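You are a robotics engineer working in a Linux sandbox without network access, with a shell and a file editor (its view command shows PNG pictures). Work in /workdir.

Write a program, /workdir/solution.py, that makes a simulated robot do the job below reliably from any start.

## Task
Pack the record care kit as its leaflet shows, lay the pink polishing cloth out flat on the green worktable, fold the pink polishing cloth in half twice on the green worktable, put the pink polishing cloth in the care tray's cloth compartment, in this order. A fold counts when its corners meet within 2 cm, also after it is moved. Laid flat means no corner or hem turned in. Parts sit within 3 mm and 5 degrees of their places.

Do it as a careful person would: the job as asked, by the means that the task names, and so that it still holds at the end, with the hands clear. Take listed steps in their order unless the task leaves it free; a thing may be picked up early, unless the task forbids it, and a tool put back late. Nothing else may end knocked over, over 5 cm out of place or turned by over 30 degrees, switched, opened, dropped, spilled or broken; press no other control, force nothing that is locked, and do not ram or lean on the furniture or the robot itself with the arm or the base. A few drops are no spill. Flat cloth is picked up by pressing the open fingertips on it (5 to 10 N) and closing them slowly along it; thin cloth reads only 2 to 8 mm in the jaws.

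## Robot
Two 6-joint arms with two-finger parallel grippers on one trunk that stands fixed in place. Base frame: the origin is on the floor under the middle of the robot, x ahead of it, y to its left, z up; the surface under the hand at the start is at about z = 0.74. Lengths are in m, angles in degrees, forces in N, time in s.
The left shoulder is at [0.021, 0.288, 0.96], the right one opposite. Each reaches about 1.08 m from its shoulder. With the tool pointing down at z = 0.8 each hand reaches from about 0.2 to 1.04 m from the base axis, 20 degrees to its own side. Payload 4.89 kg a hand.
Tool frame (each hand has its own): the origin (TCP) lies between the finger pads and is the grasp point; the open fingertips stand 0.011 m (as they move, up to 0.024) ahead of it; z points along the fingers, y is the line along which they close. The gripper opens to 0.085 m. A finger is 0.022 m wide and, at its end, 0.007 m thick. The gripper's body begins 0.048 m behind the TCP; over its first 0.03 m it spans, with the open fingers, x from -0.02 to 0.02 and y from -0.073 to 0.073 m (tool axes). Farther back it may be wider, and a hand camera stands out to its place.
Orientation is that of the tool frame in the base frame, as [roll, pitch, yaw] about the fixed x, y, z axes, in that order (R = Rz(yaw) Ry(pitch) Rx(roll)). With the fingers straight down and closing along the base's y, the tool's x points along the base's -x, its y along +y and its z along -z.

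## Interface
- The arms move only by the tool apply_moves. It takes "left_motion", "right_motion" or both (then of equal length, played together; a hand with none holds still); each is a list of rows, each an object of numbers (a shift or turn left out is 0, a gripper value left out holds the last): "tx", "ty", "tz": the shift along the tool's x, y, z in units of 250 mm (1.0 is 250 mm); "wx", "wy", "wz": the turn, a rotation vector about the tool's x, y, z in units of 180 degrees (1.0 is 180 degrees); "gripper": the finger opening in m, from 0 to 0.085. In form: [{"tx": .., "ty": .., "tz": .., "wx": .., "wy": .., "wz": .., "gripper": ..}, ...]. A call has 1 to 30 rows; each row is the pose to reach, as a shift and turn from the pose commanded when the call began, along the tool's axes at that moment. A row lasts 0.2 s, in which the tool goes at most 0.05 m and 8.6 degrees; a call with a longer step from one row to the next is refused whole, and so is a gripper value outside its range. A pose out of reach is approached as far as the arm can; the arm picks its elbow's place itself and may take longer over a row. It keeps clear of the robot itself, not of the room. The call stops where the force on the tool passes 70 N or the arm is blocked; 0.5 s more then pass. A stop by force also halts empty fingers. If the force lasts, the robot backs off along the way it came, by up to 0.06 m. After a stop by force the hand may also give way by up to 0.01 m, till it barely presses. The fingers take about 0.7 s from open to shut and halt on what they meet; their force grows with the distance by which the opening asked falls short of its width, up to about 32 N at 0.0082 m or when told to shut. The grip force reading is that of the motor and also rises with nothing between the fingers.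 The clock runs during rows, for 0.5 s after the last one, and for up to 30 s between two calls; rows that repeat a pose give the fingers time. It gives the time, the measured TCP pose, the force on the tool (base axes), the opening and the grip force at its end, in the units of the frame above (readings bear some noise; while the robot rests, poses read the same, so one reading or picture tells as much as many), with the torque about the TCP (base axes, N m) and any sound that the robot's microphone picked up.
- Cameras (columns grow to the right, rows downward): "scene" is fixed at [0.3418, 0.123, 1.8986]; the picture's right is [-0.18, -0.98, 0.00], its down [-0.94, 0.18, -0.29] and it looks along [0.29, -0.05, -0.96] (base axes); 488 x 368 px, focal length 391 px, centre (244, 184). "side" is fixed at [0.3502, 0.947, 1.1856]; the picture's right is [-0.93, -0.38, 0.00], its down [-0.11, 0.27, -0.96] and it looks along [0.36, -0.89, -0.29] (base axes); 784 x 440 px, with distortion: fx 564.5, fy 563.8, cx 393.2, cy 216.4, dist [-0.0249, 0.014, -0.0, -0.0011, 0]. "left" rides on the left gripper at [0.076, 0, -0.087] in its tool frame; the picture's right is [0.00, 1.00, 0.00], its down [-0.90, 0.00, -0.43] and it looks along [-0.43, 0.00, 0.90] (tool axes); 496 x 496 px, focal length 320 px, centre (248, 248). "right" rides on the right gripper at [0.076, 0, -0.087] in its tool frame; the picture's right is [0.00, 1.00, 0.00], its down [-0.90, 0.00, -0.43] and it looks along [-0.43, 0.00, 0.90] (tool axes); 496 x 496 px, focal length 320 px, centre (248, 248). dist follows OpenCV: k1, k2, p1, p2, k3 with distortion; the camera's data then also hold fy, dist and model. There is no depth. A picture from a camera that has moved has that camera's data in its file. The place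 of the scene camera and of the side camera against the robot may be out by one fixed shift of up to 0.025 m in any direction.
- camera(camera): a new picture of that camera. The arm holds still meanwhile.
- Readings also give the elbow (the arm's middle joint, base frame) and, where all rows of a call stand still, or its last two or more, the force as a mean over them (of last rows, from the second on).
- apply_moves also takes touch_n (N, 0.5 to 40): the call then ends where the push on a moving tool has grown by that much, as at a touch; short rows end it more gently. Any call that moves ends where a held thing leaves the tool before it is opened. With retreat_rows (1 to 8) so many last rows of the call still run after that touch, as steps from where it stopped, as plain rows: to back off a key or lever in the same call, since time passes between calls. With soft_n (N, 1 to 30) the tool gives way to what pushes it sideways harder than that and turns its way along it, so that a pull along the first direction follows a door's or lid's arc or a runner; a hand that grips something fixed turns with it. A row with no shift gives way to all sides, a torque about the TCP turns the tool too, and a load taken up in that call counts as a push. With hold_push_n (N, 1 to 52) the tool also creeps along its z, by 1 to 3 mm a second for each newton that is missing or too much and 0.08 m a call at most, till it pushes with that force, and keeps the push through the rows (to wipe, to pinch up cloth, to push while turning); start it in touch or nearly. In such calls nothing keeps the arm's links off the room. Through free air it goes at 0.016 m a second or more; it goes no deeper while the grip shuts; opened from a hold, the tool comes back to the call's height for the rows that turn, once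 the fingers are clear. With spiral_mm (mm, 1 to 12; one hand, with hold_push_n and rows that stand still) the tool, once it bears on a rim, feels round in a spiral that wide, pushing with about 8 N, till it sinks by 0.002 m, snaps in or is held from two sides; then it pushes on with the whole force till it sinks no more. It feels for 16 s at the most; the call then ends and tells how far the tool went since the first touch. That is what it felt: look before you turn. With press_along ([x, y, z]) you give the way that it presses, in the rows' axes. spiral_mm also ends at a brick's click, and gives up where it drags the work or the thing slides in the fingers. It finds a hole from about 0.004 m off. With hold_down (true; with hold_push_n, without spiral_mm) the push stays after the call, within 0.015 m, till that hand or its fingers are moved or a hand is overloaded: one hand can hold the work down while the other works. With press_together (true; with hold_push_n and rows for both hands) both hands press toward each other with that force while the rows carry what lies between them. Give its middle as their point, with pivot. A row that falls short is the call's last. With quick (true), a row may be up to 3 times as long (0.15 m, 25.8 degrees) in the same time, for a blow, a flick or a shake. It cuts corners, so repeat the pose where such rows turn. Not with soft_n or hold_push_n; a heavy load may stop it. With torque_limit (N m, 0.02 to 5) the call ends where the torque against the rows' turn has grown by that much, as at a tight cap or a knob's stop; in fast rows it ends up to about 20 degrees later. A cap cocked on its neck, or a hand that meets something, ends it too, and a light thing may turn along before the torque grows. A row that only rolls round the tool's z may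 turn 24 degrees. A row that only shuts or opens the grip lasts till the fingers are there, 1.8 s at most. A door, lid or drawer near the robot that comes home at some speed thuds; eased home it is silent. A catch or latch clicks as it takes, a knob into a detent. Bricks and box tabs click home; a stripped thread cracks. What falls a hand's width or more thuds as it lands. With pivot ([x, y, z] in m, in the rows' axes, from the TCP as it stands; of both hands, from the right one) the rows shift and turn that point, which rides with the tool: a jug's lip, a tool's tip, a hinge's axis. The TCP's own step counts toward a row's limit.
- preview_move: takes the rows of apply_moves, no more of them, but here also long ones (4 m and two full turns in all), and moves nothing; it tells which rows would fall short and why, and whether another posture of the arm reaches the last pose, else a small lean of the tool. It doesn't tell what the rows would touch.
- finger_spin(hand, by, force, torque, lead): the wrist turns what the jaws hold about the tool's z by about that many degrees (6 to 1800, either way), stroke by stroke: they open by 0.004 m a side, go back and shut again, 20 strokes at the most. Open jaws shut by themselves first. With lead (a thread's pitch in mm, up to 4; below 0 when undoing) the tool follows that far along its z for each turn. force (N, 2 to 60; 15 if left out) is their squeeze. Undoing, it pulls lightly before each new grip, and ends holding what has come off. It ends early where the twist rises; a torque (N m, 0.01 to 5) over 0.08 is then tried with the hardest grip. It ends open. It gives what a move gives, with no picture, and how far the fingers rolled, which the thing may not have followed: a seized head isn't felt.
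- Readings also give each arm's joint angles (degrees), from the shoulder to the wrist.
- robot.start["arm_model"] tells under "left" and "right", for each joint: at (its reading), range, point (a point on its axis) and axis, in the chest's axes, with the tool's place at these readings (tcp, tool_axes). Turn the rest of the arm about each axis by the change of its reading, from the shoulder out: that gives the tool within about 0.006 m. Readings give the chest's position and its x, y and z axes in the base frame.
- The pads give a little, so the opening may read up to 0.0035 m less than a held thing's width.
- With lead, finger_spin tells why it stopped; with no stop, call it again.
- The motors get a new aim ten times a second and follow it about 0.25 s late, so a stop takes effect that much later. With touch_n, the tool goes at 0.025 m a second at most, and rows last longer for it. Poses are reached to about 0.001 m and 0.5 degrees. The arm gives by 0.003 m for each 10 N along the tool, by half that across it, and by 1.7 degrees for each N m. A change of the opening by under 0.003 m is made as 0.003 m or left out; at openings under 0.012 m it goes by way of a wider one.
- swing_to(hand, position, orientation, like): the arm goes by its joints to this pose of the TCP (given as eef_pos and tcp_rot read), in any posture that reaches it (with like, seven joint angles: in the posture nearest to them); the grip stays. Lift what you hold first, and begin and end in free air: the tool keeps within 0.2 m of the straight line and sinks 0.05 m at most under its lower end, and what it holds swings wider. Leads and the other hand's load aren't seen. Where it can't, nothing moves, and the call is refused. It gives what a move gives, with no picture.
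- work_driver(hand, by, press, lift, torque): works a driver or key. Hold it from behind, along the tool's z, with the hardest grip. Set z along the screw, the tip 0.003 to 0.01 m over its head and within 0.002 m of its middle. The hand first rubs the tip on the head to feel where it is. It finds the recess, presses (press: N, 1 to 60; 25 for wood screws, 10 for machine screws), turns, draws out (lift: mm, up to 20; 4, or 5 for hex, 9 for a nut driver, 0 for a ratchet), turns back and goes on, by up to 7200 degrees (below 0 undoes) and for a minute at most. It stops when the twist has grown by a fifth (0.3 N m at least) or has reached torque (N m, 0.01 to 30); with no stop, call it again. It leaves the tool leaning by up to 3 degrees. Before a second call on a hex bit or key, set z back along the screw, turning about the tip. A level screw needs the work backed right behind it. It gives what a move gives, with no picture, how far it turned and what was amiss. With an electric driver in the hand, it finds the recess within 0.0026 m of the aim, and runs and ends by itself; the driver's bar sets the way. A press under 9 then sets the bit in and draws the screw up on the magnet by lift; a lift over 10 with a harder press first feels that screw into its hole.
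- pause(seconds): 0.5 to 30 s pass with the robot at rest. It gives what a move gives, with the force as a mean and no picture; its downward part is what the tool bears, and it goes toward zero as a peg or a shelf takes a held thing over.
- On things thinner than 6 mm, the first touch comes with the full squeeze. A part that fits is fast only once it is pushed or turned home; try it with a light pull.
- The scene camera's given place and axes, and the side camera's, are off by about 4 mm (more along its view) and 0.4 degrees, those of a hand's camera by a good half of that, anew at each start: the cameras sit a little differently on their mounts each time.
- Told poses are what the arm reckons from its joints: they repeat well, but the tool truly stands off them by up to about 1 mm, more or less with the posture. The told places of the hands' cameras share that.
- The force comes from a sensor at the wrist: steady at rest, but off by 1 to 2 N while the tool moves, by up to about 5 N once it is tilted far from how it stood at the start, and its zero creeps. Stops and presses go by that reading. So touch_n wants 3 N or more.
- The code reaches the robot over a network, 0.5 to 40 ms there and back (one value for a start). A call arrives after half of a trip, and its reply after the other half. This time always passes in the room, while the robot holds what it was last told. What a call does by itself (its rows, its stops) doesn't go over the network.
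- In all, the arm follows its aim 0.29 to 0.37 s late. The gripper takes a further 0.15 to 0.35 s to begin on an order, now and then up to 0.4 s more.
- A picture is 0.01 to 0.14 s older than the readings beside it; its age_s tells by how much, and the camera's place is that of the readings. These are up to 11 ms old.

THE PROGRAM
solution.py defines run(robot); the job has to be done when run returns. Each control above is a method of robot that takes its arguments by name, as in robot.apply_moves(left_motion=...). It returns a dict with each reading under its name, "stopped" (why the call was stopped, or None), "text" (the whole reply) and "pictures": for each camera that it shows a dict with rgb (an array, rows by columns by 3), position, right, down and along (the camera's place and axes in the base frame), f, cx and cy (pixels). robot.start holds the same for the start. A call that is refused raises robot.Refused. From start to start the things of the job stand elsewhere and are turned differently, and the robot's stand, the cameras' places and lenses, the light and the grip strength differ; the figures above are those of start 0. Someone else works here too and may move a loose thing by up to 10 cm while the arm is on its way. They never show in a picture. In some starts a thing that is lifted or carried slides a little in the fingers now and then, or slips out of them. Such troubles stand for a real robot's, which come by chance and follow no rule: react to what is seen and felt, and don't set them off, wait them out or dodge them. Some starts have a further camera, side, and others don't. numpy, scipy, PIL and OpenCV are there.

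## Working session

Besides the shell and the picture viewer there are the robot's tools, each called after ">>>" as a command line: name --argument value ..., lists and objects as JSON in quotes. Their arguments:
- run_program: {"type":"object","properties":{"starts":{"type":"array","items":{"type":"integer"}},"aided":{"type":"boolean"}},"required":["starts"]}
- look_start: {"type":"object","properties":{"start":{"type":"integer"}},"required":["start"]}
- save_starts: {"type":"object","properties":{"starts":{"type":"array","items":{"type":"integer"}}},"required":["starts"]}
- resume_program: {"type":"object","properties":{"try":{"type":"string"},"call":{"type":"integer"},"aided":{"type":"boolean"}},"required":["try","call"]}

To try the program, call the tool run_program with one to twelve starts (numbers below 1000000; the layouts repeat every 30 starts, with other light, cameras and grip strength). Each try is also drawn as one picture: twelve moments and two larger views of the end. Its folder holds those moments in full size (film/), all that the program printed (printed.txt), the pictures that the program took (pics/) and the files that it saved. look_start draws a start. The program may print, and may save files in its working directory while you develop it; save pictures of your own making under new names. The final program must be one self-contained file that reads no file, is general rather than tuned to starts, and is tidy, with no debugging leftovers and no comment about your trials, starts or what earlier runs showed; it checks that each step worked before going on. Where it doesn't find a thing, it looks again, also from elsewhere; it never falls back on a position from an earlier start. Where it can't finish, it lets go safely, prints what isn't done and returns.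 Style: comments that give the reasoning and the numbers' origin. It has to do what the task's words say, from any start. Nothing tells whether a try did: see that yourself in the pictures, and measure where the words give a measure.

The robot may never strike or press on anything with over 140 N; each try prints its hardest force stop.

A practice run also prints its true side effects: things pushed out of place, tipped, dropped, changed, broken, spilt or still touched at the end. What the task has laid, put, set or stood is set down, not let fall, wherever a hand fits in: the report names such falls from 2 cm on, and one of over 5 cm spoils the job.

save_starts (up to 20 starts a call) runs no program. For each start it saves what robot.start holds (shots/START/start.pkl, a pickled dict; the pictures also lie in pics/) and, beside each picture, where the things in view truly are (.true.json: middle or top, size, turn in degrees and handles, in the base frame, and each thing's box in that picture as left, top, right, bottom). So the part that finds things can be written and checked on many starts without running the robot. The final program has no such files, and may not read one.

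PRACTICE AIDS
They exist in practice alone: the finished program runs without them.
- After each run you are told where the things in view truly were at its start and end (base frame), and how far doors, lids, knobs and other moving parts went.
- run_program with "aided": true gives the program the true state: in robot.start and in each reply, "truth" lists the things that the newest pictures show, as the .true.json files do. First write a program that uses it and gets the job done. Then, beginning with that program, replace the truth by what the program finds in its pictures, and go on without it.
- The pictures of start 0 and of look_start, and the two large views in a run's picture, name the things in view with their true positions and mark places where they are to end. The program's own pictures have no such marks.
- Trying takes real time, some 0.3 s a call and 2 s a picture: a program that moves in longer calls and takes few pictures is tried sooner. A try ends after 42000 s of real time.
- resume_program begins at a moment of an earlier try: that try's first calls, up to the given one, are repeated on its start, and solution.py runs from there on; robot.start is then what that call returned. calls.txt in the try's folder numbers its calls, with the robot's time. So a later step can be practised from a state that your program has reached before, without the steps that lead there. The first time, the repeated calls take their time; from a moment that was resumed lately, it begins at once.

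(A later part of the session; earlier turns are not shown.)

```bash
cd /workdir; cat src/60_outline.py; cat src/64_flatten.py; cat src/90_run.py
```

```text
# ------------------------------------------------------------------------------------------------
# Seeing the cloth
# ------------------------------------------------------------------------------------------------

CLOTH_SIDE = 0.255

# A pointed place of the outline: where its flanks meet, its bisector (pointing off the cloth), its angle,
# the chance that it is one of the cloth's four own corners, and how far round the outline it lies.
Corner = collections.namedtuple("Corner", "tip out angle chance run")


def left_of(vector):
    return np.stack([-vector[..., 1], vector[..., 0]], -1)


def pink_in(view):
    red, green, blue = np.moveaxis(view.smooth + 10, -1, 0)
    return (red > 1.3 * green) & (blue > 0.95 * green) & (red > 1.15 * blue) & (view.clear > 0)


class Outline:
    """The outline of the pink cloth in a view, as points 1 mm apart, anticlockwise on a level plane.

    The cloth is plain, and neither hems nor layers show on it, so all is read from this outline.
    """

    def __init__(self, view, pixels, z):
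        self.view, self.z = view, z
        points = view.on_plane(pixels, z)[:, :2]
        self.area = cv2.contourArea(points.astype(np.float32), oriented=True)
        order = slice(None, None, 1 if self.area > 0 else -1)
        points, self.area = points[order], abs(self.area)
        real = view.sample(cv2.erode(view.clear, np.ones((7, 7)), borderValue=0), pixels[order]) > 0.99
        points = ndimage.gaussian_filter1d(points, 1.0, axis=0, mode="wrap")
        run = np.concatenate([[0], np.cumsum(dist(points[1:], points[:-1]))])
        marks = np.arange(0, run[-1], 0.001)
        self.points = np.column_stack([np.interp(marks, run, values) for values in points.T])
        self.real = np.interp(marks, run, real) > 0.99      # false along the fingers and the picture's border
        self.middle = (self.points.min(0) + self.points.max(0)) / 2

    @classmethod
    def find(cls, view, z=TABLE_Z + 0.002):
        """The largest pink patch in the view, or None. The kit's red and purple parts are far smaller."""
        pink = ndimage.binary_opening(ndimage.binary_fill_holes(pink_in(view)), iterations=1)
        borders, _ = cv2.findContours(pink.astype(np.uint8), cv2.RETR_EXTERNAL, cv2.CHAIN_APPROX_NONE)
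        outlines = [cls(view, border[:, 0].astype(float), z) for border in borders if len(border) > 100]
        return max((outline for outline in outlines if outline.area > 0.003), key=lambda o: o.area, default=None)

    def flank(self, index, way):
        """The 30 mm that leave that point: their middle, their direction, and two signs of a fold there.

        A hem lies flat. A fold is round, so its rim has another sheen than the rest and shades the table.
        """
        points = self.points.take(index + way * np.arange(5, 30), 0, mode="wrap")
        middle = points.mean(0)
        direction = np.linalg.svd(points - middle, full_matrices=False)[2][0]
        direction *= np.sign(direction @ (points[-1] - points[0]))

        def colour(first, last):
            strip = points[3:, None] + way * left_of(direction) * np.arange(first, last + 1)[:, None] / 1000
            pixels = self.view.project(np.insert(strip, 2, self.z, axis=2))
            return np.log(self.view.sample(self.view.smooth, pixels) + 10).mean(1)

        sheen = abs(np.median((colour(3, 5) - colour(10, 16)) @ [1, -1, 0]))
        return middle, direction, sheen, np.median((colour(-22, -14) - colour(-6, -3)).mean(1))

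    def corners(self):
        """The pointed places of the outline."""
        back, ahead = (unit(np.roll(self.points, shift, 0) - self.points) for shift in (18, -18))
        bend = np.degrees(np.arctan2((left_of(-back) * ahead).sum(1), (-back * ahead).sum(1)))
        seen = ndimage.minimum_filter1d(self.real, 41, mode="wrap")
        found = []
        for index in np.flatnonzero((bend == ndimage.maximum_filter1d(bend, 31, mode="wrap")) & (bend > 35) & seen):
            (p, q), (a, b), sheens, shades = zip(self.flank(index, -1), self.flank(index, 1))
            angle, out = angle_between(a, b), -unit(a + b)
            near = self.points.take(index + np.arange(-10, 11), 0, mode="wrap")
            tip = near[(near @ out).argmax()]
            if 30 < angle < 150:
                crossing = p + a * ((q - p) @ left_of(b)) / (a @ left_of(b))
                tip = crossing if dist(crossing, tip) < 0.005 else tip
            # Where a fold ends in a hem the angle is 90 degrees or more, so the sharper, the likelier a corner.
            # The weights are a logistic fit to some 700 labelled points.
            odds = np.exp(1.65 - 0.037 * max(angle, 60) - 0.79 * np.log(max(sheens) + 0.01) - 4.7 * max(max(shades), 0))
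            found.append(Corner(tip, out, angle, odds / (1 + odds), index / 1000))
        return found

    def between(self, a, b):
        """The shorter way along the outline from one corner to another."""
        return abs(wrap(a.run - b.run, len(self.points) / 1000))

    def quad(self):
        """The four outermost points, anticlockwise, for a cloth that lies as a rectangle."""
        box = cv2.boxPoints(cv2.minAreaRect((1000 * self.points).astype(np.float32)))
        outward = toward(bearing(box[1] - box[0]) + 45 + 90 * np.arange(4)).T
        tips = self.points[(self.points @ outward.T).argmax(0)]
        return tips + 0.0015 * outward       # blur rounds off that much

    def tip(self, out):
        """That one of these four which points that way."""
        return self.quad()[(self.quad() @ out).argmax()]

    def axis(self, near):
        """The direction of that pair of its sides which runs nearest to the given one."""
        sides = np.roll(self.quad(), -1, 0) - self.quad()
        ways = unit([sides[0] - sides[2], sides[1] - sides[3], sides[2] - sides[0], sides[3] - sides[1]])
        return ways[(ways @ near).argmax()]

    def edge(self, out):
        """The middle of the side that faces that way: its outermost point within a finger's width.

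        A rolled corner or a ripple shortens the side at one end, so the middle is taken from the nearest
        chord behind it that has the cloth's full length.
        """
        outward, along = self.points @ out, self.points @ left_of(out)
        chords = {depth: along[abs(outward.max() - outward - depth) < 0.003] for depth in np.arange(0.02, 0.11, 0.01)}
        depth = min((depth for depth in chords if len(chords[depth])),
                    key=lambda depth: abs(np.ptp(chords[depth]) - CLOTH_SIDE) + 0.03 * depth)
        middle = (chords[depth].min() + chords[depth].max()) / 2
        return middle * left_of(out) + out * outward[abs(along - middle) < 0.011].max()

    def prong(self, near):
        """What sticks out farthest across a heap's length, on the side that is nearer to that point."""
        middle = self.points.mean(0)
        across = np.linalg.svd(self.points - middle, full_matrices=False)[2][1]
        across *= np.sign(across @ (near - middle))
        tip = self.points[(self.points @ across).argmax()]
        return min(self.corners() + [None], key=lambda corner: dist(corner.tip, tip) if corner else 0.02) \
            or Corner(tip, across, 180, 0.0, 0.0)

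    def spans(self):
        """Its extent along its two axes, the smaller first."""
        return np.sort([np.ptp(self.points @ self.axis(way)) for way in np.eye(2)])

    def sides(self):
        return dist(self.quad(), np.roll(self.quad(), -1, 0))


# ------------------------------------------------------------------------------------------------
# Laying the cloth flat
# ------------------------------------------------------------------------------------------------

# A corner pinch's distance behind the tip, and its opening. Astride the corner, the fingers stand on the
# table and buckle up all that lies between them. On top of it, they gather the upper layer alone.
ASTRIDE, ON_TOP = (0.013, 0.060), (0.028, 0.046)
HANG_Z = TABLE_Z + 0.34             # from here the cloth hangs free, whichever points are held
HEM_APART = CLOTH_SIDE - 0.022       # the fingertips' distance with a hem just straight between them
# The hands' heights and ways as they lay the spread cloth down, one pair a row. They start briskly, so that the
# lower corners swing back before they land and aren't run over; they end slowly, so that the cloth isn't thrown.
SWEEP = ((0.225, 0.085), (0.175, 0.165), (0.125, 0.215), (0.100, 0.242), (0.075, 0.266), (0.050, 0.287),
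         (0.025, 0.304), (0.006, 0.317), (0.006, 0.330))
FLATTEN_ROUNDS = 36

# For each hand its pinches and its final yaw, and the way in which the hands move as they lay the cloth down.
Spread = collections.namedtuple("Spread", "pinches yaws way")


def lies_flat(cloth, share=0.955):
    """Whether the outline has that share of the cloth's area, its sides' length and four square corners.

    Ripples take up to 5 % off the area, a hem turned in by a finger's width 8 %. A corner turned in
    leaves two blunt ones, and hems that are rolled toward a corner make it pointed.
    """
    square = [corner.tip for corner in cloth.corners() if 60 < corner.angle < 110]
    return (cloth.area > share * CLOTH_SIDE ** 2 and cloth.sides().min() > (share - 0.005) * CLOTH_SIDE
            and all(any(dist(tip, point) < 0.008 for tip in square) for point in cloth.quad()))


class Flattener(ClothHands):
    """Opens the cloth by hanging it from two corners and dragging it down onto the table."""

    def __init__(self, bench):
        super().__init__(bench)
        self.tried = []             # places where the hands have just been; other corners go before these
        self.untouched = True       # whether the cloth still lies as it was found
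        self.stuck = False          # whether the last spreading opened the cloth no further

    @property
    def landing(self):
        """Where a corner is drawn to: the spot's corner nearest to the right arm."""
        return self.spot - [0.10, 0.09]

    def worth(self, corner):
        return corner.chance * 0.4 ** sum(dist(corner.tip, point) < 0.04 for point in self.tried)

    def facing(self, corner):
        return unit(self.landing - corner.tip) @ corner.out

    def pairs(self, cloth, corners):
        """Pairs of corners with their worth as the two ends of a hem, best first."""
        rated = []
        for a, b in itertools.combinations(corners, 2):
            apart = dist(a.tip, b.tip) / CLOTH_SIDE
            # A hem in sight is no longer than the cloth's side; hung by a diagonal, the cloth stays doubled.
            fit = 0.04 if apart > 1.06 else apart ** 1.5 * (1.0 if cloth.between(a, b) < 1.07 * CLOTH_SIDE else 0.15)
            if apart > 0.35:
                rated.append((self.worth(a) * self.worth(b) * fit, a, b))
        return sorted(rated, key=lambda entry: -entry[0])

    def pinches_for(self, hand, corner, yaw):
        ways = (ON_TOP, ASTRIDE) if self.stuck and corner.angle > 75 else (ASTRIDE, ON_TOP)
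        fingers = [corner.tip - 0.016 * corner.out + side * left_of(corner.out) for side in (-0.035, 0.035)]
        return self.pinches(hand, yaw, [(corner.tip - depth * corner.out, opening) for depth, opening in ways],
                            ground=max(map(self.ground_at, fingers)))

    def hanging(self, way, apart, yaws, z):
        """Both hands' poses over the end of the spot from which the cloth is laid that way."""
        middle = self.spot + 0.015 * AHEAD - way * (CLOTH_SIDE / 2 + 0.055)
        return {hand: self.reaching(hand, level(middle + SIDES[hand] * apart / 2, z), yaws[hand]) for hand in HANDS}

    def plan_spread(self, cloth, **corners):
        """How to spread the cloth by these two corners, or None if the arms can't take them."""
        across = corners["left"].tip - corners["right"].tip
        apart, heading = np.linalg.norm(across), bearing(across)
        # The wrists meet unless the right hand is well beside the left arm, or far behind the left hand.
        beside = heading - bearing(corners["left"].tip - self.arms.axis["left"])
        if heading > 120 or apart < np.interp(beside, (25, 40, 65), (0.235, 0.20, 0.14), left=1):
            return None
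        # The cloth stays on the side of the hem where it lies now, so that its corners aren't turned over.
        way = AHEAD * np.sign((cloth.points.mean(0) - corners["right"].tip) @ left_of(across))
        pinches, yaws = {}, {}
        for hand, side in SIDES.items():
            corner = corners[hand]
            turn = 90 - heading + wrap(bearing(way + side) - bearing(corner.out) - 90 + heading)
            for yaw in self.yaws_for(hand, corner.tip, bearing(-corner.out), self.spot + CLOTH_SIDE / 2 * side, turn):
                camera_between = toward(yaw) @ unit(across) * side[1] > 0.3
                if not pinches.get(hand) and (apart > 0.21 or not camera_between):
                    pinches[hand], yaws[hand] = self.pinches_for(hand, corner, yaw), yaw + turn
            if not pinches.get(hand) or self.ground_at(corner.tip) > TABLE_Z:
                return None
        return Spread(pinches, yaws, way)

    def spread(self, pinches, yaws, way):
        """Lift two corners, draw them apart till the cloth is taut, and lay it down; tell whether that went well."""
        def apart():
            return dist(*map(self.tip, HANDS))

        taut_z, laid = TABLE_Z + CLOTH_SIDE + 0.03, False
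        if not self.take(**pinches):
            self.tried += [pinches[hand][0].frame[:2, 3] for hand in HANDS if not self.holds(hand)]
        elif self.lift(HANDS, 0.12) and self.arms.move(**self.hanging(way, apart() - 0.01, yaws, HANG_Z)):
            taut = not self.arms.move(step=0.005, options={"touch_n": 3}, **self.hanging(way, HEM_APART, yaws, HANG_Z))
            laid = (self.holds(*HANDS) and self.arms.move(**self.hanging(way, apart() - 0.005 * taut, yaws, taut_z))
                    and self.drape(HANDS, way, SWEEP, step=0.13, turn=20.0, settle=1, options={"quick": True}))
        if laid:
            self.unpinch(HANDS, 0.050)
            self.place, self.tried = self.spot, [self.tip(hand)[:2] for hand in HANDS]
        # If one hand has lost its corner on the way, the other lays the cloth out alone.
        holding = [hand for hand in HANDS if self.holds(hand)]
        if len(holding) == 1 and self.tip(holding[0])[2] > TABLE_Z + 0.05:
            self.let_go(OTHER[holding[0]])
            self.arms.move(**{OTHER[holding[0]]: at_height(self.arms.aim[OTHER[holding[0]]], SAFE_Z + 0.1)})
            self.aside(OTHER[holding[0]])
            self.draw(holding[0], self.yaw(holding[0]), hang=True)
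        else:
            self.let_go(*HANDS)
        return laid

    def slack_way(self, cloth):
        """The direction, toward the spot, of that middle line which ripples have shortened more."""
        way = min(map(cloth.axis, (AHEAD, LEFT)), key=lambda out: (cloth.edge(out) - cloth.edge(-out)) @ out)
        return way if way @ (self.spot - cloth.middle) > 0 else -way

    def smooth(self, cloth, way, length=0.035):
        """Drag the cloth on under the open fingertips, by the middle of the hem that faces that way.

        A hem sags between the hands that hold its ends, and that leaves a ridge behind it.
        """
        out = cloth.axis(way)
        hem = cloth.edge(out) - 0.005 * out
        for hand in sorted(HANDS, key=lambda hand: abs(dist(hem, self.arms.axis[hand]) - 0.65)):
            ends = self.pinches(hand, wrap(bearing(out), 180), [(hem, WIDE_OPEN), (hem + length * out, WIDE_OPEN)])
            if ends and self.approach(**{hand: ends[0]}) and self.set_down(**{hand: ends[0]}):
                self.press([hand], LIGHT_PRESS)
                self.arms.move(step=0.007, options={"sprung": True},
                               **{hand: shifted(self.arms.aim[hand], level(length * out))})
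                self.lift([hand], 0.03)
                return

    def draw(self, hand, yaw, hang):
        """Bring the held corner to the landing with the rest trailing behind, low or after hanging it free."""
        start = self.spot + [0.12, 0.11 if hand == "left" else -0.02] if hang else self.tip(hand)[:2]
        way = unit(self.landing - start)
        path = [shifted(self.arms.aim[hand], 0.06 * UP), self.reaching(hand, level(start, HANG_Z), yaw)] if hang else []
        path += [self.reaching(hand, level(self.landing - back * way, TABLE_Z + z), yaw)
                 for back, z in ((0.03, 0.02), (0.0, 0.006))]
        if self.arms.move(step=0.035, **{hand: path}):
            self.place, self.tried = self.landing - 0.13 * way, [self.landing]
        else:
            self.tried.append(start)
        self.let_go(hand)

    def pull(self, corner):
        """Draw one corner to where the right hand has room for it; tell whether a hand could get at it.

        Dragged outward over the table, the cloth unrolls. A corner that faces elsewhere would be dragged
        over the heap, so then the cloth is hung up and laid down afresh.
        """
        away = self.landing - corner.tip
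        hang = np.linalg.norm(away) < 0.08 or self.facing(corner) < -0.45 or self.ground_at(corner.tip) > TABLE_Z
        turn = wrap(bearing(-AHEAD - LEFT if hang else away) - bearing(corner.out))
        for hand in HANDS:
            for yaw in self.yaws_for(hand, corner.tip, bearing(-corner.out), self.landing, turn):
                pinches = self.pinches_for(hand, corner, yaw)
                if not pinches:
                    continue
                if self.take(**{hand: pinches}):
                    self.draw(hand, yaw + turn, hang)
                else:
                    self.tried.append(corner.tip)
                    self.let_go(hand)
                return True
        return False

    def choose_spread(self, cloth, pulled):
        """The plan for the best pair of corners that the arms can take. After a pull any fair pair will do."""
        pairs = self.pairs(cloth, cloth.corners())
        plans = (self.plan_spread(cloth, left=left, right=right) for worth, a, b in pairs
                 if worth >= (0.15 if pulled else 0.4) * pairs[0][0] for left, right in ((a, b), (b, a)))
        return next(filter(None, plans), None)

    def pull_best(self, cloth):
        """Pull the most promising corner that a hand can get at, or else the middle of a side.

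        A cloth that was let fall lies in pleats along the heap's length; drawn across them, it opens most.
        """
        corners = sorted(cloth.corners(), key=lambda corner: -self.worth(corner) * (1.3 + self.facing(corner)))
        if self.untouched:
            corners, self.untouched = [cloth.prong(self.landing)] + corners, False
        blunt = [Corner(cloth.edge(out), out, 180, 0.0, 0.0) for out in (-AHEAD, LEFT, -LEFT, AHEAD)]
        if not any(map(self.pull, corners + blunt)):
            raise GiveUp("no hand gets at the cloth")

    def lay_flat(self):
        """Work at the cloth till it lies flat, and return its outline."""
        share, misses, last, laid_toward = 0.0, 0, None, None
        for round_number in range(FLATTEN_ROUNDS):
            cloth = self.see()
            # Much handling leaves creases that don't lie down again, so a little more is allowed for them.
            if lies_flat(cloth, np.interp(round_number, (5, 14), (0.955, 0.93))):
                return cloth
            before, share = share, cloth.area / CLOTH_SIDE ** 2
            self.stuck = not self.stuck and share < 1.1 * before < 0.7
            # Hands and fingers need 25 mm of bare table round a corner, so an open cloth is kept off the board.
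            crowding = self.spot[1] - CLOTH_SIDE / 2 - cloth.points[:, 1].min()
            if last == "spread" and share > 0.82 or last == "pull" and share > 0.88:
                self.smooth(cloth, laid_toward if last == "spread" else self.slack_way(cloth))
                last = "smooth"
                continue
            if last != "shift" and share > 0.6 and 0.012 < crowding < 0.07:
                self.smooth(cloth, LEFT, crowding + 0.015)
                last = "shift"
                continue
            # A heap hides its hems, so it is drawn out first; so is a cloth that twice wouldn't be spread.
            pulled = last in ("pull", "shift")
            plan = self.choose_spread(cloth, pulled) if misses < 2 and (pulled or share > 0.45) else None
            if plan is None:
                self.pull_best(cloth)
                misses, last = 0, "pull"
            elif self.spread(*plan):
                misses, last, laid_toward = 0, "spread", plan.way
            else:
                misses, last = misses + 1, "miss"
        raise GiveUp("the cloth could not be laid flat")


# ------------------------------------------------------------------------------------------------
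# The job
# ------------------------------------------------------------------------------------------------

def stand_clear(packer, folder):
    """Set down whatever is held, and take both hands up."""
    if packer.part is not None and packer.holding():
        try:
            packer.set_down()
        except GiveUp:
            # With no free place for it, the part goes down where the hand is.
            packer.arms.move(right=at_height(packer.arms.aim["right"], TABLE_Z), step=0.005, options={"touch_n": 4})
            packer.let_go(packer.width + RELEASE)
    holding = [hand for hand in HANDS if folder.holds(hand)]
    if holding and folder.bare is not None:
        folder.let_go(*holding)
    folder.rise()


def run(robot):
    bench = Bench(robot)
    packer, folder = Packer(bench), Folder(bench)
    undone = ["packing the kit", "laying the cloth flat, folding it and stowing it"]
    try:
        bench.take_stock()
        packer.pack_all()
        undone.pop(0)
        folder.finish()
        undone = ["the last check of the kit"]
        packer.pack_all()
        print("The kit is packed, and the cloth lies folded twice in its compartment.")
    except (GiveUp, robot.Refused) as trouble:
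        print(f"Stopped, because {trouble}. Not done: {'; '.join(undone)}.")
    stand_clear(packer, folder)
```

```bash
cd /workdir; cat src/00_head.py src/10_arms.py; cat dev/c0.py dev/c3.py dev/build.sh
```

```text
"""Pack the record care kit, lay the polishing cloth flat, fold it twice and stow it.

Lengths are in metres and angles in degrees; poses are 4 x 4 matrices in the base frame.
"""
import collections
import copy
import functools
import itertools

import cv2
import numpy as np
from scipy import ndimage, optimize
from scipy.spatial.transform import Rotation

HANDS = ("left", "right")
OTHER = {"left": "right", "right": "left"}
UP = np.array([0.0, 0.0, 1.0])


class GiveUp(Exception):
    """A step cannot be finished; the message says what is left undone."""


# ------------------------------------------------------------------------------------------------
# Geometry
# ------------------------------------------------------------------------------------------------

def unit(vector):
    vector = np.asarray(vector, float)
    return vector / np.maximum(np.linalg.norm(vector, axis=-1, keepdims=True), 1e-12)


def dist(a, b):
    return np.linalg.norm(np.asarray(a) - np.asarray(b), axis=-1)


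def wrap(angle, period=360.0):
    return (angle + period / 2) % period - period / 2


def bearing(vector):
    return np.degrees(np.arctan2(vector[1], vector[0]))


def toward(angle):
    """The level unit vector with that bearing, as (x, y)."""
    return np.array([np.cos(np.radians(angle)), np.sin(np.radians(angle))])


def spin(axis, angle):
    return Rotation.from_rotvec(unit(axis) * np.radians(angle)).as_matrix()


def angle_between(a, b):
    return np.degrees(np.arccos(np.clip(unit(a) @ unit(b), -1.0, 1.0)))


def swing(a, b):
    """The smallest rotation that takes direction a to direction b."""
    axis = np.cross(a, b)
    return spin(axis if np.linalg.norm(axis) > 1e-9 else [1, 0, 0], angle_between(a, b))


def pose(position, rotation=np.eye(3)):
    result = np.eye(4)
    result[:3, :3], result[:3, 3] = rotation, position
    return result


def shifted(frame, shift):
    return pose(frame[:3, 3] + shift, frame[:3, :3])


def at_height(frame, z):
    return pose([*frame[:2, 3], z], frame[:3, :3])


def apply(frame, points):
    return np.asarray(points) @ frame[:3, :3].T + frame[:3, 3]


def inverse(frame):
    return pose(-frame[:3, :3].T @ frame[:3, 3], frame[:3, :3].T)


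def nudged(frame, change):
    """The frame shifted by change[:3] and turned about its own origin by the vector change[3:]."""
    return pose(frame[:3, 3] + change[:3], Rotation.from_rotvec(change[3:]).as_matrix() @ frame[:3, :3])


def turn_between(a, b):
    return np.degrees(Rotation.from_matrix(a[:3, :3].T @ b[:3, :3]).magnitude())


# ------------------------------------------------------------------------------------------------
# Arms
# ------------------------------------------------------------------------------------------------

DOWN = np.diag([-1.0, 1.0, -1.0])   # fingers down, closing along y, camera on the robot's side
WIDE_OPEN = 0.085
# Lengths read off arm_model. The wrist lies beside the plane of upper arm and forearm.
SHOULDER_Z, ARM_LENGTH, WRIST_OFFSET, WRIST_LINK, WRIST_TO_TCP = 0.96, 0.425 + 0.392, 0.133, 0.100, 0.242
WRIST_RANGE = 168.0                 # the last joint has +-175 degrees


def tool(position, yaw=0.0, lean=(0.0, 0.0)):
    """Fingers down, turned by yaw; lean is a level vector (degrees long) that the body tips toward."""
    return pose(position, spin([-lean[1], lean[0], 0], np.hypot(*lean)) @ spin(UP, yaw) @ DOWN)


def fingertip(opening):
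    """How far the fingertips stand ahead of the TCP: 11 mm open, 24 mm shut, on a 57 mm link's arc."""
    link = 0.05715
    return 0.024 - link * (0.9957 - np.sqrt(1 - ((opening / 2 - 0.0053) / link) ** 2))


class Arms:
    """Moves the hands through base-frame poses. Rows count from the last commanded pose, so that is kept."""

    def __init__(self, robot):
        self.robot = robot
        self.reply = robot.start
        self.axis = {hand: np.array(robot.start["arm_model"][hand]["point"][0][:2]) for hand in HANDS}
        self.aim = {hand: self.pose(hand) for hand in HANDS}

    def pose(self, hand):
        rotation = Rotation.from_euler("xyz", self.reply[hand + "_tcp_rot"], degrees=True)
        return pose(self.reply[hand + "_eef_pos"], rotation.as_matrix())

    def gap(self, hand):
        return self.reply[hand + "_finger_gap"]

    def force(self, hand):
        return np.array(self.reply[hand + "_ft_force"])

    def slack_yaw(self, hand, position):
        """The yaw at which the wrist's last joint is in the middle of its range there."""
        reach = np.asarray(position)[:2] - self.axis[hand]
        beside = np.degrees(np.arcsin(min(WRIST_OFFSET / np.linalg.norm(reach), 0.9)))
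        return bearing(reach) + (beside if hand == "left" else -beside)

    def stretch(self, hand, frame):
        """The share of their joint length that upper arm and forearm have to span for this tool pose."""
        wrist = apply(frame, [0, 0, -WRIST_TO_TCP])
        radius = np.sqrt(max(dist(wrist[:2], self.axis[hand]) ** 2 - WRIST_OFFSET ** 2, 0))
        # The link before the wrist lies in the arm's plane, square to the tool.
        link = WRIST_LINK * unit([-frame[2, 2], frame[:2, 2] @ toward(self.slack_yaw(hand, wrist))])
        return dist([radius, wrist[2] - SHOULDER_Z], link) / ARM_LENGTH

    def split(self, hand, frame):
        """A tool pose's lean (a rotation vector) and its yaw, unwrapped into the wrist's range."""
        lean = swing(UP, -frame[:3, 2])
        middle = self.slack_yaw(hand, frame[:3, 3])
        yaw = bearing(-(lean.T @ frame[:3, 0]))
        return Rotation.from_matrix(lean).as_rotvec(), middle + wrap(yaw - middle)

    def wrist_allows(self, hand, frame):
        return abs(self.split(hand, frame)[1] - self.slack_yaw(hand, frame[:3, 3])) < WRIST_RANGE

    def rows_needed(self, hand, start, goal, step, turn):
        (lean_a, yaw_a), (lean_b, yaw_b) = self.split(hand, start), self.split(hand, goal)
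        sweep = np.degrees(dist(lean_a, lean_b)), abs(yaw_b - yaw_a)
        angle = np.hypot(*sweep) + 0.4 * min(sweep)
        return max(1, int(np.ceil(max(dist(start[:3, 3], goal[:3, 3]) / step, angle / turn))))

    def line(self, hand, start, goal, count):
        """Poses on the straight way to the goal; the yaw goes round the way that the wrist can."""
        (lean_a, yaw_a), (lean_b, yaw_b) = self.split(hand, start), self.split(hand, goal)
        return [pose(start[:3, 3] + s * (goal[:3, 3] - start[:3, 3]),
                     Rotation.from_rotvec(lean_a + s * (lean_b - lean_a)).as_matrix()
                     @ spin(UP, yaw_a + s * (yaw_b - yaw_a)) @ DOWN)
                for s in np.arange(1, count + 1) / count]

    def route(self, goals, step=0.048, turn=8.2):
        """For each hand, poses through its list of goals; both hands reach each goal together."""
        goals = {hand: way if isinstance(way, list) else [way] for hand, way in goals.items()}
        tracks = {hand: [self.aim[hand]] for hand in goals}
        for leg in zip(*goals.values()):
            count = max(self.rows_needed(hand, tracks[hand][-1], goal, step, turn)
                        for hand, goal in zip(goals, leg))
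            for hand, goal in zip(goals, leg):
                tracks[hand] += self.line(hand, tracks[hand][-1], goal, count)
        return {hand: track[1:] for hand, track in tracks.items()}

    def rows(self, hand, track, openings=None):
        rows = []
        for index, frame in enumerate(track):
            change = inverse(self.aim[hand]) @ frame
            values = [*change[:3, 3] / 0.25, *Rotation.from_matrix(change[:3, :3]).as_rotvec() / np.pi]
            rows.append(dict(zip(("tx", "ty", "tz", "wx", "wy", "wz"), map(float, values))))
            if openings is not None and openings[index] is not None:
                rows[-1]["gripper"] = float(np.clip(openings[index], 0.0, WIDE_OPEN))
        return rows

    def play(self, tracks, grip=None, sprung=False, **options):
        """Run the tracks, a pose a row, and tell whether they were run to their end.

        grip gives a hand's opening: one value for all rows, or a list with one for each.
        With sprung the hands are meant to bear on something, and stay short of their poses.
        """
        count = len(next(iter(tracks.values())))
        openings = {hand: value if isinstance(value, list) else [value] * count
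                    for hand, value in (grip or {}).items()}
        for first in range(0, count, 30):
            chunk = slice(first, first + 30)
            motions = {hand + "_motion": self.rows(hand, track[chunk], openings.get(hand, [None] * count)[chunk])
                       for hand, track in tracks.items()}
            self.reply = self.robot.apply_moves(**motions, **options)
            goals = {hand: track[chunk][-1] for hand, track in tracks.items()}
            if sprung and not self.reply["stopped"]:
                self.aim.update(goals)
                continue
            # A row that falls short ends the call without notice, so the poses are compared.
            arrived = not self.reply["stopped"] and all(
                dist(self.pose(hand)[:3, 3], goal[:3, 3]) < 0.006 and turn_between(self.pose(hand), goal) < 3
                for hand, goal in goals.items())
            # The commanded pose is never told. Readings scatter round it by 0.5 mm, so after a plain
            # move it is put halfway between goal and reading, and errors die away instead of adding up.
            for hand, goal in goals.items():
                plain = arrived and "hold_push_n" not in options
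                self.aim[hand] = self.line(hand, goal, self.pose(hand), 2)[0] if plain else self.pose(hand)
            if not arrived:
                return False
        return True

    def move(self, grip=None, step=0.048, turn=8.2, settle=0, options=None, **goals):
        """Straight moves through the given poses (left=..., right=...), then `settle` rows at rest."""
        tracks = {hand: track + track[-1:] * settle for hand, track in self.route(goals, step, turn).items()}
        return self.play(tracks, grip, **(options or {}))

    def travel(self, grip=None, **goals):
        """A brisk move through free air, with a row at rest so that a picture can follow."""
        return self.move(grip, step=0.075, turn=20.0, settle=1, options={"quick": True}, **goals)

    def set_grip(self, **openings):
        return self.play({hand: [self.aim[hand]] for hand in openings}, openings)

    def can_reach(self, **goals):
        """Whether the hands would get through these poses, by the robot's own preview."""
        tracks = self.route(goals, step=0.25, turn=60.0)
        reply = self.robot.preview_move(**{hand + "_motion": self.rows(hand, track)
                                           for hand, track in tracks.items()})
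        return not any("fall short" in key for key in reply)


def truth(tag):
    t = TRUTH.get('pink polishing cloth')
    if not t: return np.zeros((4, 3))
    C = np.array(t['own_corners']); d = lambda i, j: '%.0f' % (1000 * dist(C[i], C[j]))
    log('CLOTH', tag, *['%.0f,%.0f,%.0f' % tuple((c - [0, 0, TABLE_Z]) * 1000) for c in C], 'open', t['lies_open'], 'top %.0f' % (1000 * (t['top_z'] - TABLE_Z)), 'd', d(0, 1), d(1, 2), d(2, 3), d(3, 0), 'x', d(0, 2), d(1, 3)); LAST[:] = C; return C
LAST = np.zeros((4, 3))
def who(tip):
    d = dist(LAST[:, :2], tip); return '*%d' % d.argmin() if d.min() < 0.015 else '-'
_see = ClothHands.see
def see(self, *a, **k):
    o = _see(self, *a, **k); C = truth('see'); q = o.quad()
    log('  OUT sides', (dist(q, np.roll(q, -1, 0)) * 1000).round(), 'span', (1000 * o.spans()).round(), 'area %.3f' % (o.area / CLOTH_SIDE ** 2), 'FLAT' * bool(lies_flat(o)), o.real.all(), *['%.0f,%.0f:%.2f%s' % (*c.tip * 1000, c.chance, who(c.tip)) for c in sorted(o.corners(), key=lambda c: -c.chance)[:5]])
    return o
ClothHands.see = see
_lg = ClothHands.let_go
def lg(self, *hands, **kw):
    SPY[0].camera('scene'); truth('letgo'); _lg(self, *hands, **kw)
ClothHands.let_go = lg
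_dr = ClothHands.drape
def dr(self, hands, *a, **kw):
    SPY[0].camera('side' if 'side' in SPY[0].start.get('pictures', {'side': 1}) else 'scene'); truth('hanging')
    log('  GRIP', *['%s:%s/%.0f' % (h[0], dist(LAST, self.tip(h)).argmin(), 1000 * dist(LAST, self.tip(h)).min()) for h in hands], '%.0f' % (1000 * dist(*map(self.tip, HANDS))), a[0])
    return _dr(self, hands, *a, **kw)
ClothHands.drape = dr
_pi = ClothHands.close
def pi(self, hands):
    g = {h: self.arms.gap(h) for h in hands}; _pi(self, hands)
    if SPY[0].tag.startswith('fold_twice'): SPY[0].camera('left'); truth('taken')
    log('  PINCH', *['%s %.0f,%.0f g%.0f lean%.0f -> %.1f;' % (h[0], *self.tip(h)[:2] * 1000, g[h] * 1000, np.hypot(*self.lean(h)), 1000 * self.arms.gap(h)) for h in hands])
ClothHands.close = pi
_su = ClothHands.survey
def su(self):
    _su(self); log('SPOT', self.spot, self.far_x, TRUTH.get('green worktable', {}).get('top'))
ClothHands.survey = su
trace(Flattener, 'smooth', 'spread', 'pull', 'draw', 'lay_flat', enter=True); trace(Folder, 'fold_once', 'fold_twice', 'stow', 'put_away', enter=True); trace(ClothHands, 'take', 'drape')

def prepare(robot):
    """Stock, the two parts left of the board, survey."""
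    r = Spy(robot); SPY.append(r); bench = Bench(r)
    bench.take_stock(); _pickle.dump((bench.mount, bench.tray), open('mount.pkl', 'wb'))
    if not _os.environ.get('NOPACK'):
        packer = Packer(bench)
        for part in [p for p in KIT if TN[p.name].startswith(('silver', 'blue'))]:
            for k in range(1, 5):
                if part not in bench.packed and (part not in bench.loose or part.middle(bench.loose[part])[1] > bench.tray[1, 3] + 0.12 or k > 1): packer.pack(part, k)
    f = Folder(bench); f.survey(); return r, f
def variant(n, salt=0):
    import zlib
    return zlib.crc32(repr((salt, SPY[0].start['pictures']['scene']['rgb'][::40, ::40].sum())).encode()) % n
def guarded(body):
    def run(robot):
        try: body(*prepare(robot)); log('DONE')
        except GiveUp as e: log('GIVEUP', e)
        except Exception:
            import traceback; log('CRASH', traceback.format_exc())
        SPY[0].camera('scene'); truth('end')
    return run
def cheat():
    """Corner chances and pairs from the truth."""
    def worth(self, c): return (1.0 if dist(LAST[:, :2], c.tip).min() < 0.009 else 0.3 if who(c.tip) != '-' else 0.05) * c.chance * 0.4 ** sum(dist(c.tip, p) < 0.04 for p in self.tried)
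    Flattener.worth = worth
    old = Flattener.pairs
    def pairs(self, cloth, corners):
        odd = lambda a, b: (dist(LAST[:, :2], a.tip).argmin() - dist(LAST[:, :2], b.tip).argmin()) % 2
        return sorted([(w * (1 if odd(a, b) else 0.05), a, b) for w, a, b in old(self, cloth, corners)], key=lambda e: -e[0])
    Flattener.pairs = pairs
LIMIT = [4800]
_see2 = ClothHands.see
def see2(self, *a, **k):
    if _time.time() - SPY[0].t0 > LIMIT[0] and SPY[0].tag.startswith('lay_flat'):
        _see2(self, *a, **k); raise GiveUp('dev time')
    return _see2(self, *a, **k)
ClothHands.see = see2
LIMIT[0] = 1500
def side(): SPY[0].camera('side' if 'side' in SPY[0].start.get('pictures', {'side': 1}) else 'scene')
_pf = Folder.press_flat
def pf(self, *a): side(); truth('before'); _pf(self, *a)
Folder.press_flat = pf
_up = Folder.unpinch
def up(self, *a):
    if not SPY[0].tag.startswith('spread'): side(); truth('laid'); log('  TIPS', *[(1000 * (self.tip(h) - TABLE_Z * UP)).round() for h in HANDS])
    _up(self, *a)
Folder.unpinch = up
_ev = Folder.end_in_view
def ev(self, *a):
    r = _ev(self, *a); truth('end'); log('  END', r and [(1000 * p).round() for p in r.values()], 'tips', *[(1000 * (self.tip(h) - TABLE_Z * UP)).round() for h in HANDS]); side(); return r
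Folder.end_in_view = ev
_ft = Folder.fold_twice
def ft(self, *a):
    _ft(self, *a); LIMIT[0] = 0
Folder.fold_twice = ft
def body(r, f):
    global PACE
    v = variant(4)
    if v % 2: PACE = {}; TRAIL[:] = trailing(0.22, 0.065)[:8]
    if v // 2: LOOSE_PINCHES[:] = [(0.020, 0.074), (0.024, 0.082)]
    log('VAR', 'slow' * (v % 2), 'deep' * (v // 2))
    f.survey = lambda: None
    f.finish()
run = guarded(body)
#!/bin/bash
cd /workdir; cat $(ls src/*.py | grep -v 90_run) dev/shim.py dev/trace.py "$@" > solution.py
```

```bash
cd /workdir; diff src/62_hands.py src_v049/62_hands.py; cat src_v049/66_fold.py
```

```text
4a5
> CLOTH_SIDE = 0.255
8c9,10
< LIGHT_PRESS = 7.0                   # the middle of what the job's notes give for a pinch
---
> # Pressed lightly, the closing pads gather only the layer that they touch; pressed firmly, the one under it too.
> LIGHT_PRESS, FIRM_PRESS = 7.0, 18.0
36,45d37
< def trailing(length, drag, low=0.006):
<     """Marks for laying down a cloth that hangs that far, and dragging it on by that much.
< 
<     A cloth dragged over the ground sags so that it spans about 1 - height^2 of its length. On that
<     parabola it stays taut: its lower edge trails instead of being tucked under, and it doesn't arch.
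<     """
<     return [(low + (length - low) * height, (length + drag - 0.012) * (1 - height ** 2))
<             for height in np.linspace(1, 0, 11)] + [(low, length + drag)]
< 
< 
204c196
<     def close(self, hands):
---
>     def close(self, hands, firmly):
207a200,201
>             if firmly:
>                 self.press(hands, FIRM_PRESS)
210c204,205
<             self.arms.play({hand: [self.arms.aim[hand]] * 8 for hand in hands}, steps, hold_push_n=LIGHT_PRESS)
---
>             self.arms.play({hand: [self.arms.aim[hand]] * 8 for hand in hands}, steps,
>                            **{"sprung": True} if firmly else {"hold_push_n": LIGHT_PRESS})
216c211
<     def grasp(self, **choices):
---
>     def take(self, firmly=False, **choices):
217a213,214
>         if not all(choices.values()) or not self.approach(**{hand: pinches[0] for hand, pinches in choices.items()}):
>             return False
221c218
<                 self.close(empty)
---
>                 self.close(empty, firmly)
226,230c223
<     def take(self, **choices):
<         return (all(choices.values()) and self.approach(**{hand: pinches[0] for hand, pinches in choices.items()})
<                 and self.grasp(**choices))
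< 
<     def drape(self, hands, way, marks, lean=0.0, ground=TABLE_Z, **pace):
---
>     def drape(self, hands, way, length, drag, lean=0.0, ground=TABLE_Z, low=0.006):
233,234c226,227
<         The marks give the fingertips' height over the ground and the way they have gone by then.
<         A hand that is lower than the other stays that much lower.
---
>         A cloth dragged over the ground sags so that it spans about 1 - height^2 of its length. On that
>         parabola it stays taut: its lower edge trails instead of being tucked under, and it doesn't arch.
236c229
<         tracks, top = {}, max(self.tip(hand)[2] for hand in hands)
---
>         tracks = {}
238,242c231,236
<             start, yaw = self.tip(hand) + (ground - top) * UP, self.yaw(hand)
<             splay = left_of(way) * (self.lean(hand) @ left_of(way))
<             tracks[hand] = [self.reaching(hand, start + level(way * run, height), yaw, splay + lean * way)
<                             for height, run in marks]
<         return self.arms.move(**{"step": 0.035, **pace}, **tracks) and self.holds(*hands)
---
>             start, yaw, splay = self.tip(hand)[:2], self.yaw(hand), left_of(way) * (self.lean(hand) @ left_of(way))
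>             marks = [(height, (length + drag - 0.012) * (1 - height ** 2)) for height in np.linspace(1, 0, 11)]
>             tracks[hand] = [self.reaching(hand, level(start + way * run, ground + low + (length - low) * height),
>                                           yaw, splay + lean * way)
>                             for height, run in marks + [(0, length + drag)]]
>         return self.arms.move(step=0.035, **tracks) and self.holds(*hands)
# ------------------------------------------------------------------------------------------------
# Folding and stowing the cloth
# ------------------------------------------------------------------------------------------------

FOLD_OPENINGS = (0.046, 0.054, 0.040)   # narrower jaws raise no pleat, much wider ones a flat-topped one
STRIP_HEADING = 15                      # nearer to straight ahead, the two wrists would meet
HALF_HANG = 0.113                       # how far half the cloth hangs below the fingertips, less the pleat
LEAD = 30                               # the hands' lean into the way they go as they lay a fold down
END_PINCHES = ((0.015, 0.064), (0.021, 0.076))
STOW_REACH = 0.070                      # the held corner ends this far along the compartment's diagonal
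STOW_DRAG = 0.085
FOLD_TRIES = 5


def lies_folded(cloth, length):
    """Whether the outline is that of a neat fold, half the cloth's side wide and that long.

    A fold's bulge and the blur add some 5 mm to each span; layers that miss each other add their offset.
    """
    excess = cloth.spans() - [CLOTH_SIDE / 2, length]
    return (excess.min() > -0.015 and excess.max() < 0.018 and cloth.sides().min() > CLOTH_SIDE / 2 - 0.018
            and cloth.area > 0.9 * length * CLOTH_SIDE / 2)


class Folder(Flattener):
    """Folds the flat cloth twice and lays it into the tray."""

    def lay_doubled(self, heading, new_heading, way, end, drag):
        """Lift the cloth by the two ends of the fold to be, turn it, and lay it down with that fold at `end`.

        Its halves hang alike, so their corners meet without being aimed at. They flare by some 25 mm, which
        the lean and the drag take out of the half that comes to lie underneath.
        """
        tips = np.array([self.tip(hand)[:2] for hand in HANDS])
        middle, start, tracks = tips.mean(0), end - (HALF_HANG + drag) * way, {}
        for hand, side in SIDES.items():
            tracks[hand] = []
            for share in np.linspace(0, 1, 6):
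                turn = share * (new_heading - heading)
                point = middle + share * (start - middle) + side[1] * dist(*tips) / 2 * toward(heading + turn)
                tracks[hand].append(self.reaching(hand, level(point, TABLE_Z + HALF_HANG + 0.022),
                                                  self.yaw(hand) + turn, self.lean(hand) + share * LEAD * way))
        self.place = end - 0.06 * way
        if self.arms.move(step=0.03, settle=2, **tracks):
            self.drape(HANDS, way, HALF_HANG, drag, LEAD)

    def fold_once(self, cloth):
        """Double the cloth from the middles of its side hems, into a strip that points at the robot."""
        outs = {hand: cloth.axis(side) for hand, side in SIDES.items()}
        heading, way = bearing(outs["left"]), toward(STRIP_HEADING - 90)
        points = {hand: cloth.edge(out) - 0.010 * out for hand, out in outs.items()}
        if self.take(**{hand: self.pinches(hand, heading, [(points[hand], opening) for opening in FOLD_OPENINGS])
                        for hand in HANDS}):
            self.lay_doubled(heading, STRIP_HEADING, way, self.spot + 0.05 * way, drag=0.075)
        self.let_go(*HANDS)

    def fold_twice(self, cloth):
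        """Double the strip from the middles of its long sides: its fold on the right, its hems on the left.

        The pads overhang the edges, so that both layers rise. The right hand leans off to leave the wrists room.
        """
        out = cloth.axis(LEFT)
        heading, way = bearing(out), left_of(out)
        hems, fold = cloth.edge(out) - 0.005 * out, cloth.edge(-out) + 0.009 * out
        left = self.pinches("left", heading - 180, [(hems, opening) for opening in FOLD_OPENINGS])
        right = self.pinches("right", heading, [(fold, opening) for opening in FOLD_OPENINGS], -5 * out)
        if self.take(firmly=True, left=left, right=right):
            self.lay_doubled(heading, heading, way, self.spot + 0.075 * way, drag=0.125)
        self.let_go(*HANDS)

    def plan_stowing(self, tip, out):
        """A hand, its pinches, its yaw and its turn, and the way along which it lays the cloth into the tray."""
        # The cloth comes in over one of the tray's outer corners, where it brushes no part.
        ways = sorted(toward(bearing(self.bench.tray[:2, 0]) + np.array([-45, 45])).T, key=lambda way: -way @ out)
        for hand, way in itertools.product(("right", "left"), ways):
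            turn, end = wrap(bearing(way) - bearing(out)), self.bay + STOW_REACH * way
            for yaw in self.yaws_for(hand, tip, bearing(-out), end, turn):
                pinches = self.pinches(hand, yaw, [(tip - depth * out, opening) for depth, opening in END_PINCHES])
                if pinches and self.is_clear(hand, with_tip(level(end, POCKET_FLOOR + 0.008), yaw + turn), 0.045):
                    return hand, pinches, yaw, turn, way
        return None

    @property
    def bay(self):
        return apply(self.bench.tray, [CLOTH_BAY[0], 0, 0])[:2]

    def stow(self, cloth):
        """Take the folded cloth by the corner where both folds meet, and trail it into the tray.

        All four layers are joined there, so none can stay behind, and the loose corners come to lie flat.
        """
        out = -unit(cloth.axis(AHEAD) + cloth.axis(LEFT))
        tip = cloth.quad()[(cloth.quad() @ out).argmax()]
        plan = self.plan_stowing(tip, out)
        if plan is None:
            return
        hand, pinches, yaw, turn, way = plan
        if self.take(**{hand: pinches}):
            # It hangs 0.165 m below the fingertips, and is carried high enough to pass the tall bottle.
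            start = self.bay + (STOW_REACH - 0.165 - STOW_DRAG) * way
            path = [self.reaching(hand, level(tip - 0.04 * out, TABLE_Z + 0.29), yaw),
                    self.reaching(hand, level(start, TABLE_Z + 0.29), yaw + turn),
                    self.reaching(hand, level(start, POCKET_FLOOR + 0.18), yaw + turn)]
            if (self.arms.move(step=0.03, settle=2, **{hand: path})
                    and self.drape([hand], way, 0.165, STOW_DRAG, ground=POCKET_FLOOR, low=0.008)):
                self.unpinch([hand], 0.045)
                self.place = self.bay
        self.let_go(hand)

    def fold(self, cloth):
        """Fold the flat cloth twice; returns its outline, or None if a fold isn't neat."""
        for step, length, z in ((self.fold_once, CLOTH_SIDE, 0.002), (self.fold_twice, CLOTH_SIDE / 2, 0.004)):
            before = cloth.area
            for _ in range(3):
                step(cloth)
                cloth = self.see((0.34, 0.42, 0.48), TABLE_Z + z)
                if cloth.area < 0.95 * before:      # else the hands missed it, and it lies as it did
                    break
            if not lies_folded(cloth, length):
                return None
        return cloth

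    def put_away(self, cloth):
        """Stow the folded cloth, and tell whether it then lies in its compartment, still folded."""
        for _ in range(3):
            self.bench.track_tray([self.view_of(self.bench.tray[:2, 3], 0.36)])
            self.stow(cloth)
            cloth = self.see((0.30, 0.40), POCKET_FLOOR + 0.004)
            if self.ground_at(cloth.middle) > TABLE_Z:
                break
            cloth = Outline.find(cloth.view, TABLE_Z + 0.004)
            if not lies_folded(cloth, CLOTH_SIDE / 2):
                return False
        self.bench.track_tray([self.view_of(self.bench.tray[:2, 3], 0.36)])
        points = apply(inverse(self.bench.tray), np.insert(cloth.points, 2, 0, axis=1)) - [CLOTH_BAY[0], 0, 0]
        return outside(CLOTH_BAY[1], points).max() < 0.002 and lies_folded(cloth, CLOTH_SIDE / 2)

    def finish(self):
        """Lay flat, fold and stow; whatever goes amiss on the way, the cloth is laid flat again."""
        self.survey()
        for _ in range(FOLD_TRIES):
            cloth = self.fold(self.lay_flat())
            if cloth and self.put_away(cloth):
                return
        raise GiveUp("the cloth does not lie neatly folded in its compartment")
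```

```bash
cd /workdir; cat dev/zz.py dev/cq.py dev/cl.sh; ls runs | grep -E '^(038|039|055|054)' ; cat dev/trace.py dev/shim.py
```

```text
import sys; from util import *; from zs import crop; from scipy import ndimage
# zz.py cols h scale RUN:n,..  tight zoom on the pink
cols,h,sc=int(sys.argv[1]),int(sys.argv[2]),float(sys.argv[3]); ims=[];lab=[]
for a in sys.argv[4:]:
    run,ns=a.split(':')
    for n in ns.split(','):
        d=load(f'/workdir/runs/{run}/v{int(n):03d}.pkl'); im=d['pic']['rgb']; H,W=im.shape[:2]
        r,g,b=np.moveaxis(im.astype(float)+10,-1,0); m=ndimage.binary_opening((r>1.35*g)&(b>g)&(r>1.15*b),iterations=2); lb,k=ndimage.label(m)
        y,x=map(int,ndimage.center_of_mass(lb==np.bincount(lb.ravel())[1:].argmax()+1)) if k else (H//2,W//2)
        y=np.clip(y,h,H-h); x=np.clip(x,h,W-h); ims.append(cv2.resize((255*(im[y-h:y+h,x-h:x+h]/255.)**0.8).astype('u1'),None,fx=sc,fy=sc,interpolation=cv2.INTER_CUBIC)); lab.append(f'{run[4:]} v{n}')
sheet(ims,cols,labels=lab)
"""cq.py cols RUN#k ... : chosen 'see' results, straightened and with stretched contrast"""
import sys; from cs import *
ims=[];lab=[]
for a in sys.argv[2:]:
    run,ks=a.split('#'); S=sees(run)
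    for k in ks.split(','):
        e=S[int(k)]; im=top(e,float(__import__("os").environ.get("SIZE",.32)),float(__import__("os").environ.get("CELL",.00105)))[0]; ims.append((255*np.clip((im/255.-.1)*1.35,0,1)).astype('u1')); lab.append(f"{run[9:]}#{k} {e['open']}")
sheet(ims,int(sys.argv[1]),labels=lab)
#!/bin/bash
# cl.sh RUN [from,to] [width]: the cloth story
grep -E "^SPOT|^CLOTH (see|end)|OUT|^> (smooth|spread|pull|fold|stow|draw)|^< drape.*False|^< (lay_flat|put_away)|PINCH|GRIP|^DONE|STAYED|GIVEUP|CRASH|Error|OVERS|stopped" /workdir/runs/$1/log.txt | sed -n '/^SPOT/,$p' | grep -v "'touch_n': 3" | sed "s/real [0-9/]* //; s/ the commanded pose.*//; s/('[lr]'.*//; s/{left,right},{left,right},//; s/^CLOTH //" | cut -c1-${3:-170} | sed -n "${2:-1,60}p"
038_start8
039_start8
054_start103
054_start106
054_start111
054_start114
054_start133
054_start163
054_start193
054_start223
054_start253
054_start91
054_start92
054_start97
055_start121
055_start141
055_start144
055_start171
055_start201
055_start283
055_start313
055_start343
055_start373
055_start403
055_start433
055_start463

def _short(x):
    if isinstance(x, Part): return x.name
    if isinstance(x, np.ndarray): return ('T%s/%.0f' % (x[:3, 3].round(4), angle_between(x[:3, 2], UP))) if x.shape == (4, 4) else str(x.round(3)) if x.size < 9 else 'arr'
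    if isinstance(x, (tuple, list)): return '(' + ','.join(map(_short, x[:6])) + ')'
    if isinstance(x, dict): return '{' + ','.join(_short(k) for k in x) + '}'
    if isinstance(x, (float, np.floating)): return '%.4g' % x
    if isinstance(x, (bool, np.bool_, int, str, type(None), np.integer)): return str(x)
    return '.'
SPY = []
def trace(owner, *names, enter=False):
    for name in names:
        def wrap_(f, name=name):
            def g(*a, **k):
                args = ','.join(s for s in map(_short, a) if s != '.')
                if enter:
                    log('>', name, args)
                    if SPY: old, SPY[0].tag = SPY[0].tag, name + ':' + args[:24]
                r = f(*a, **k)
                if enter and SPY: SPY[0].tag = old
                log('<', name, args[:40] if enter else args[:120], '->', _short(r)); return r
            return g
        if owner is None: globals()[name] = wrap_(globals()[name])
        else: setattr(owner, name, wrap_(getattr(owner, name)))
TN = dict(zip([p.name for p in KIT], ['green bubble level', 'walnut record brush', 'purple stylus gel pot', 'black stylus scale', 'silver record weight', 'red stylus box', 'yellow stylus brush', 'orange cleaner bottle', 'blue cleaner bottle', 'brass spindle adapter']))
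def report_parts():
    t = TRUTH.get('record care tray')
    if not t: return
    T = pose([*t['centre'][:2], 0], spin(UP, t['yaw'])); bad = []
    for p in KIT:
        q = TRUTH.get(TN[p.name])
        if q and (dist(p.middle(T @ p.pocket), q['centre']) > 0.003 or q['tilt'] > 4): bad.append((p.name, q['centre'], q['tilt']))
    log('RESULT parts not seated:', bad)

# ---- development shim (not part of the final program)
import time as _time, pickle as _pickle, os as _os
np.set_printoptions(precision=4, suppress=True, linewidth=220)
_log = open('log.txt', 'w', buffering=1)
def log(*a): print(*a, file=_log)
TRUTH = {}
class Spy:
    """Wraps the robot: logs calls, keeps the truth, saves pictures with their data."""
    def __init__(s, robot):
        s._r = robot; s.Refused = robot.Refused; s.n = 0; s.t0 = _time.time(); s.tag = ''
        s.start = dict(robot.start); s.note(robot.start); s.last = s.start; s.calls = 0
        if 'left_eef_pos' not in s.start:
            s.start.update(robot.pause(seconds=0.5))
        if 'arm_model' not in s.start:
            s.start['arm_model'] = {'left': {'point': [[0.06, 0.42, 0]]}, 'right': {'point': [[0.06, -0.42, 0]]}}
        s.meta = []
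    def note(s, r):
        for t in r.get('truth', []) or []: TRUTH[t['name']] = t
    def camera(s, camera):
        r = s._r.camera(camera=camera); s.note(r); s.calls += 1
        p = r['pictures'][camera]; s.n += 1
        _pickle.dump(dict(pic={k: (cv2.imencode('.png', v)[1] if k == 'rgb' else v) for k, v in p.items()}, camera=camera, truth=r.get('truth'), all=dict(TRUTH), tag=s.tag,
                          last={k: v for k, v in s.last.items() if k not in ('pictures', 'truth', 'text')}), open('v%03d.pkl' % s.n, 'wb'))
        log(' [%d] pic v%03d' % (s.calls, s.n), camera, s.tag)
        return r
    def preview_move(s, **kw):
        r = s._r.preview_move(**kw); s.calls += 1
        if any('fall short' in k for k in r): log(' [%d] preview' % s.calls, r['text'].replace('\n', ' | ')[:300])
        return r
    def __getattr__(s, name):
        f = getattr(s._r, name)
        def call(**kw):
            t0 = _time.time(); r = f(**kw); s.last = r; s.calls += 1
            hs = [h for h in HANDS if h + '_motion' in kw] or HANDS
            n = len(kw.get(hs[0] + '_motion', []))
            log(' [%d]' % s.calls, name[:5], n, {k: v for k, v in kw.items() if 'motion' not in k} or '', 'real %.0f/%.0f' % (_time.time() - t0, _time.time() - s.t0), 't', r.get('time'), r['stopped'] or '',
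                *[(h[0], r[h + '_eef_pos'], r[h + '_tcp_rot'], r[h + '_ft_force'], r[h + '_finger_gap']) for h in hs],
                *[l for l in r['text'].split('\n') if not l.startswith(('time', 'left', 'right', 'chest', 'truth'))])
            return r
        return call
```

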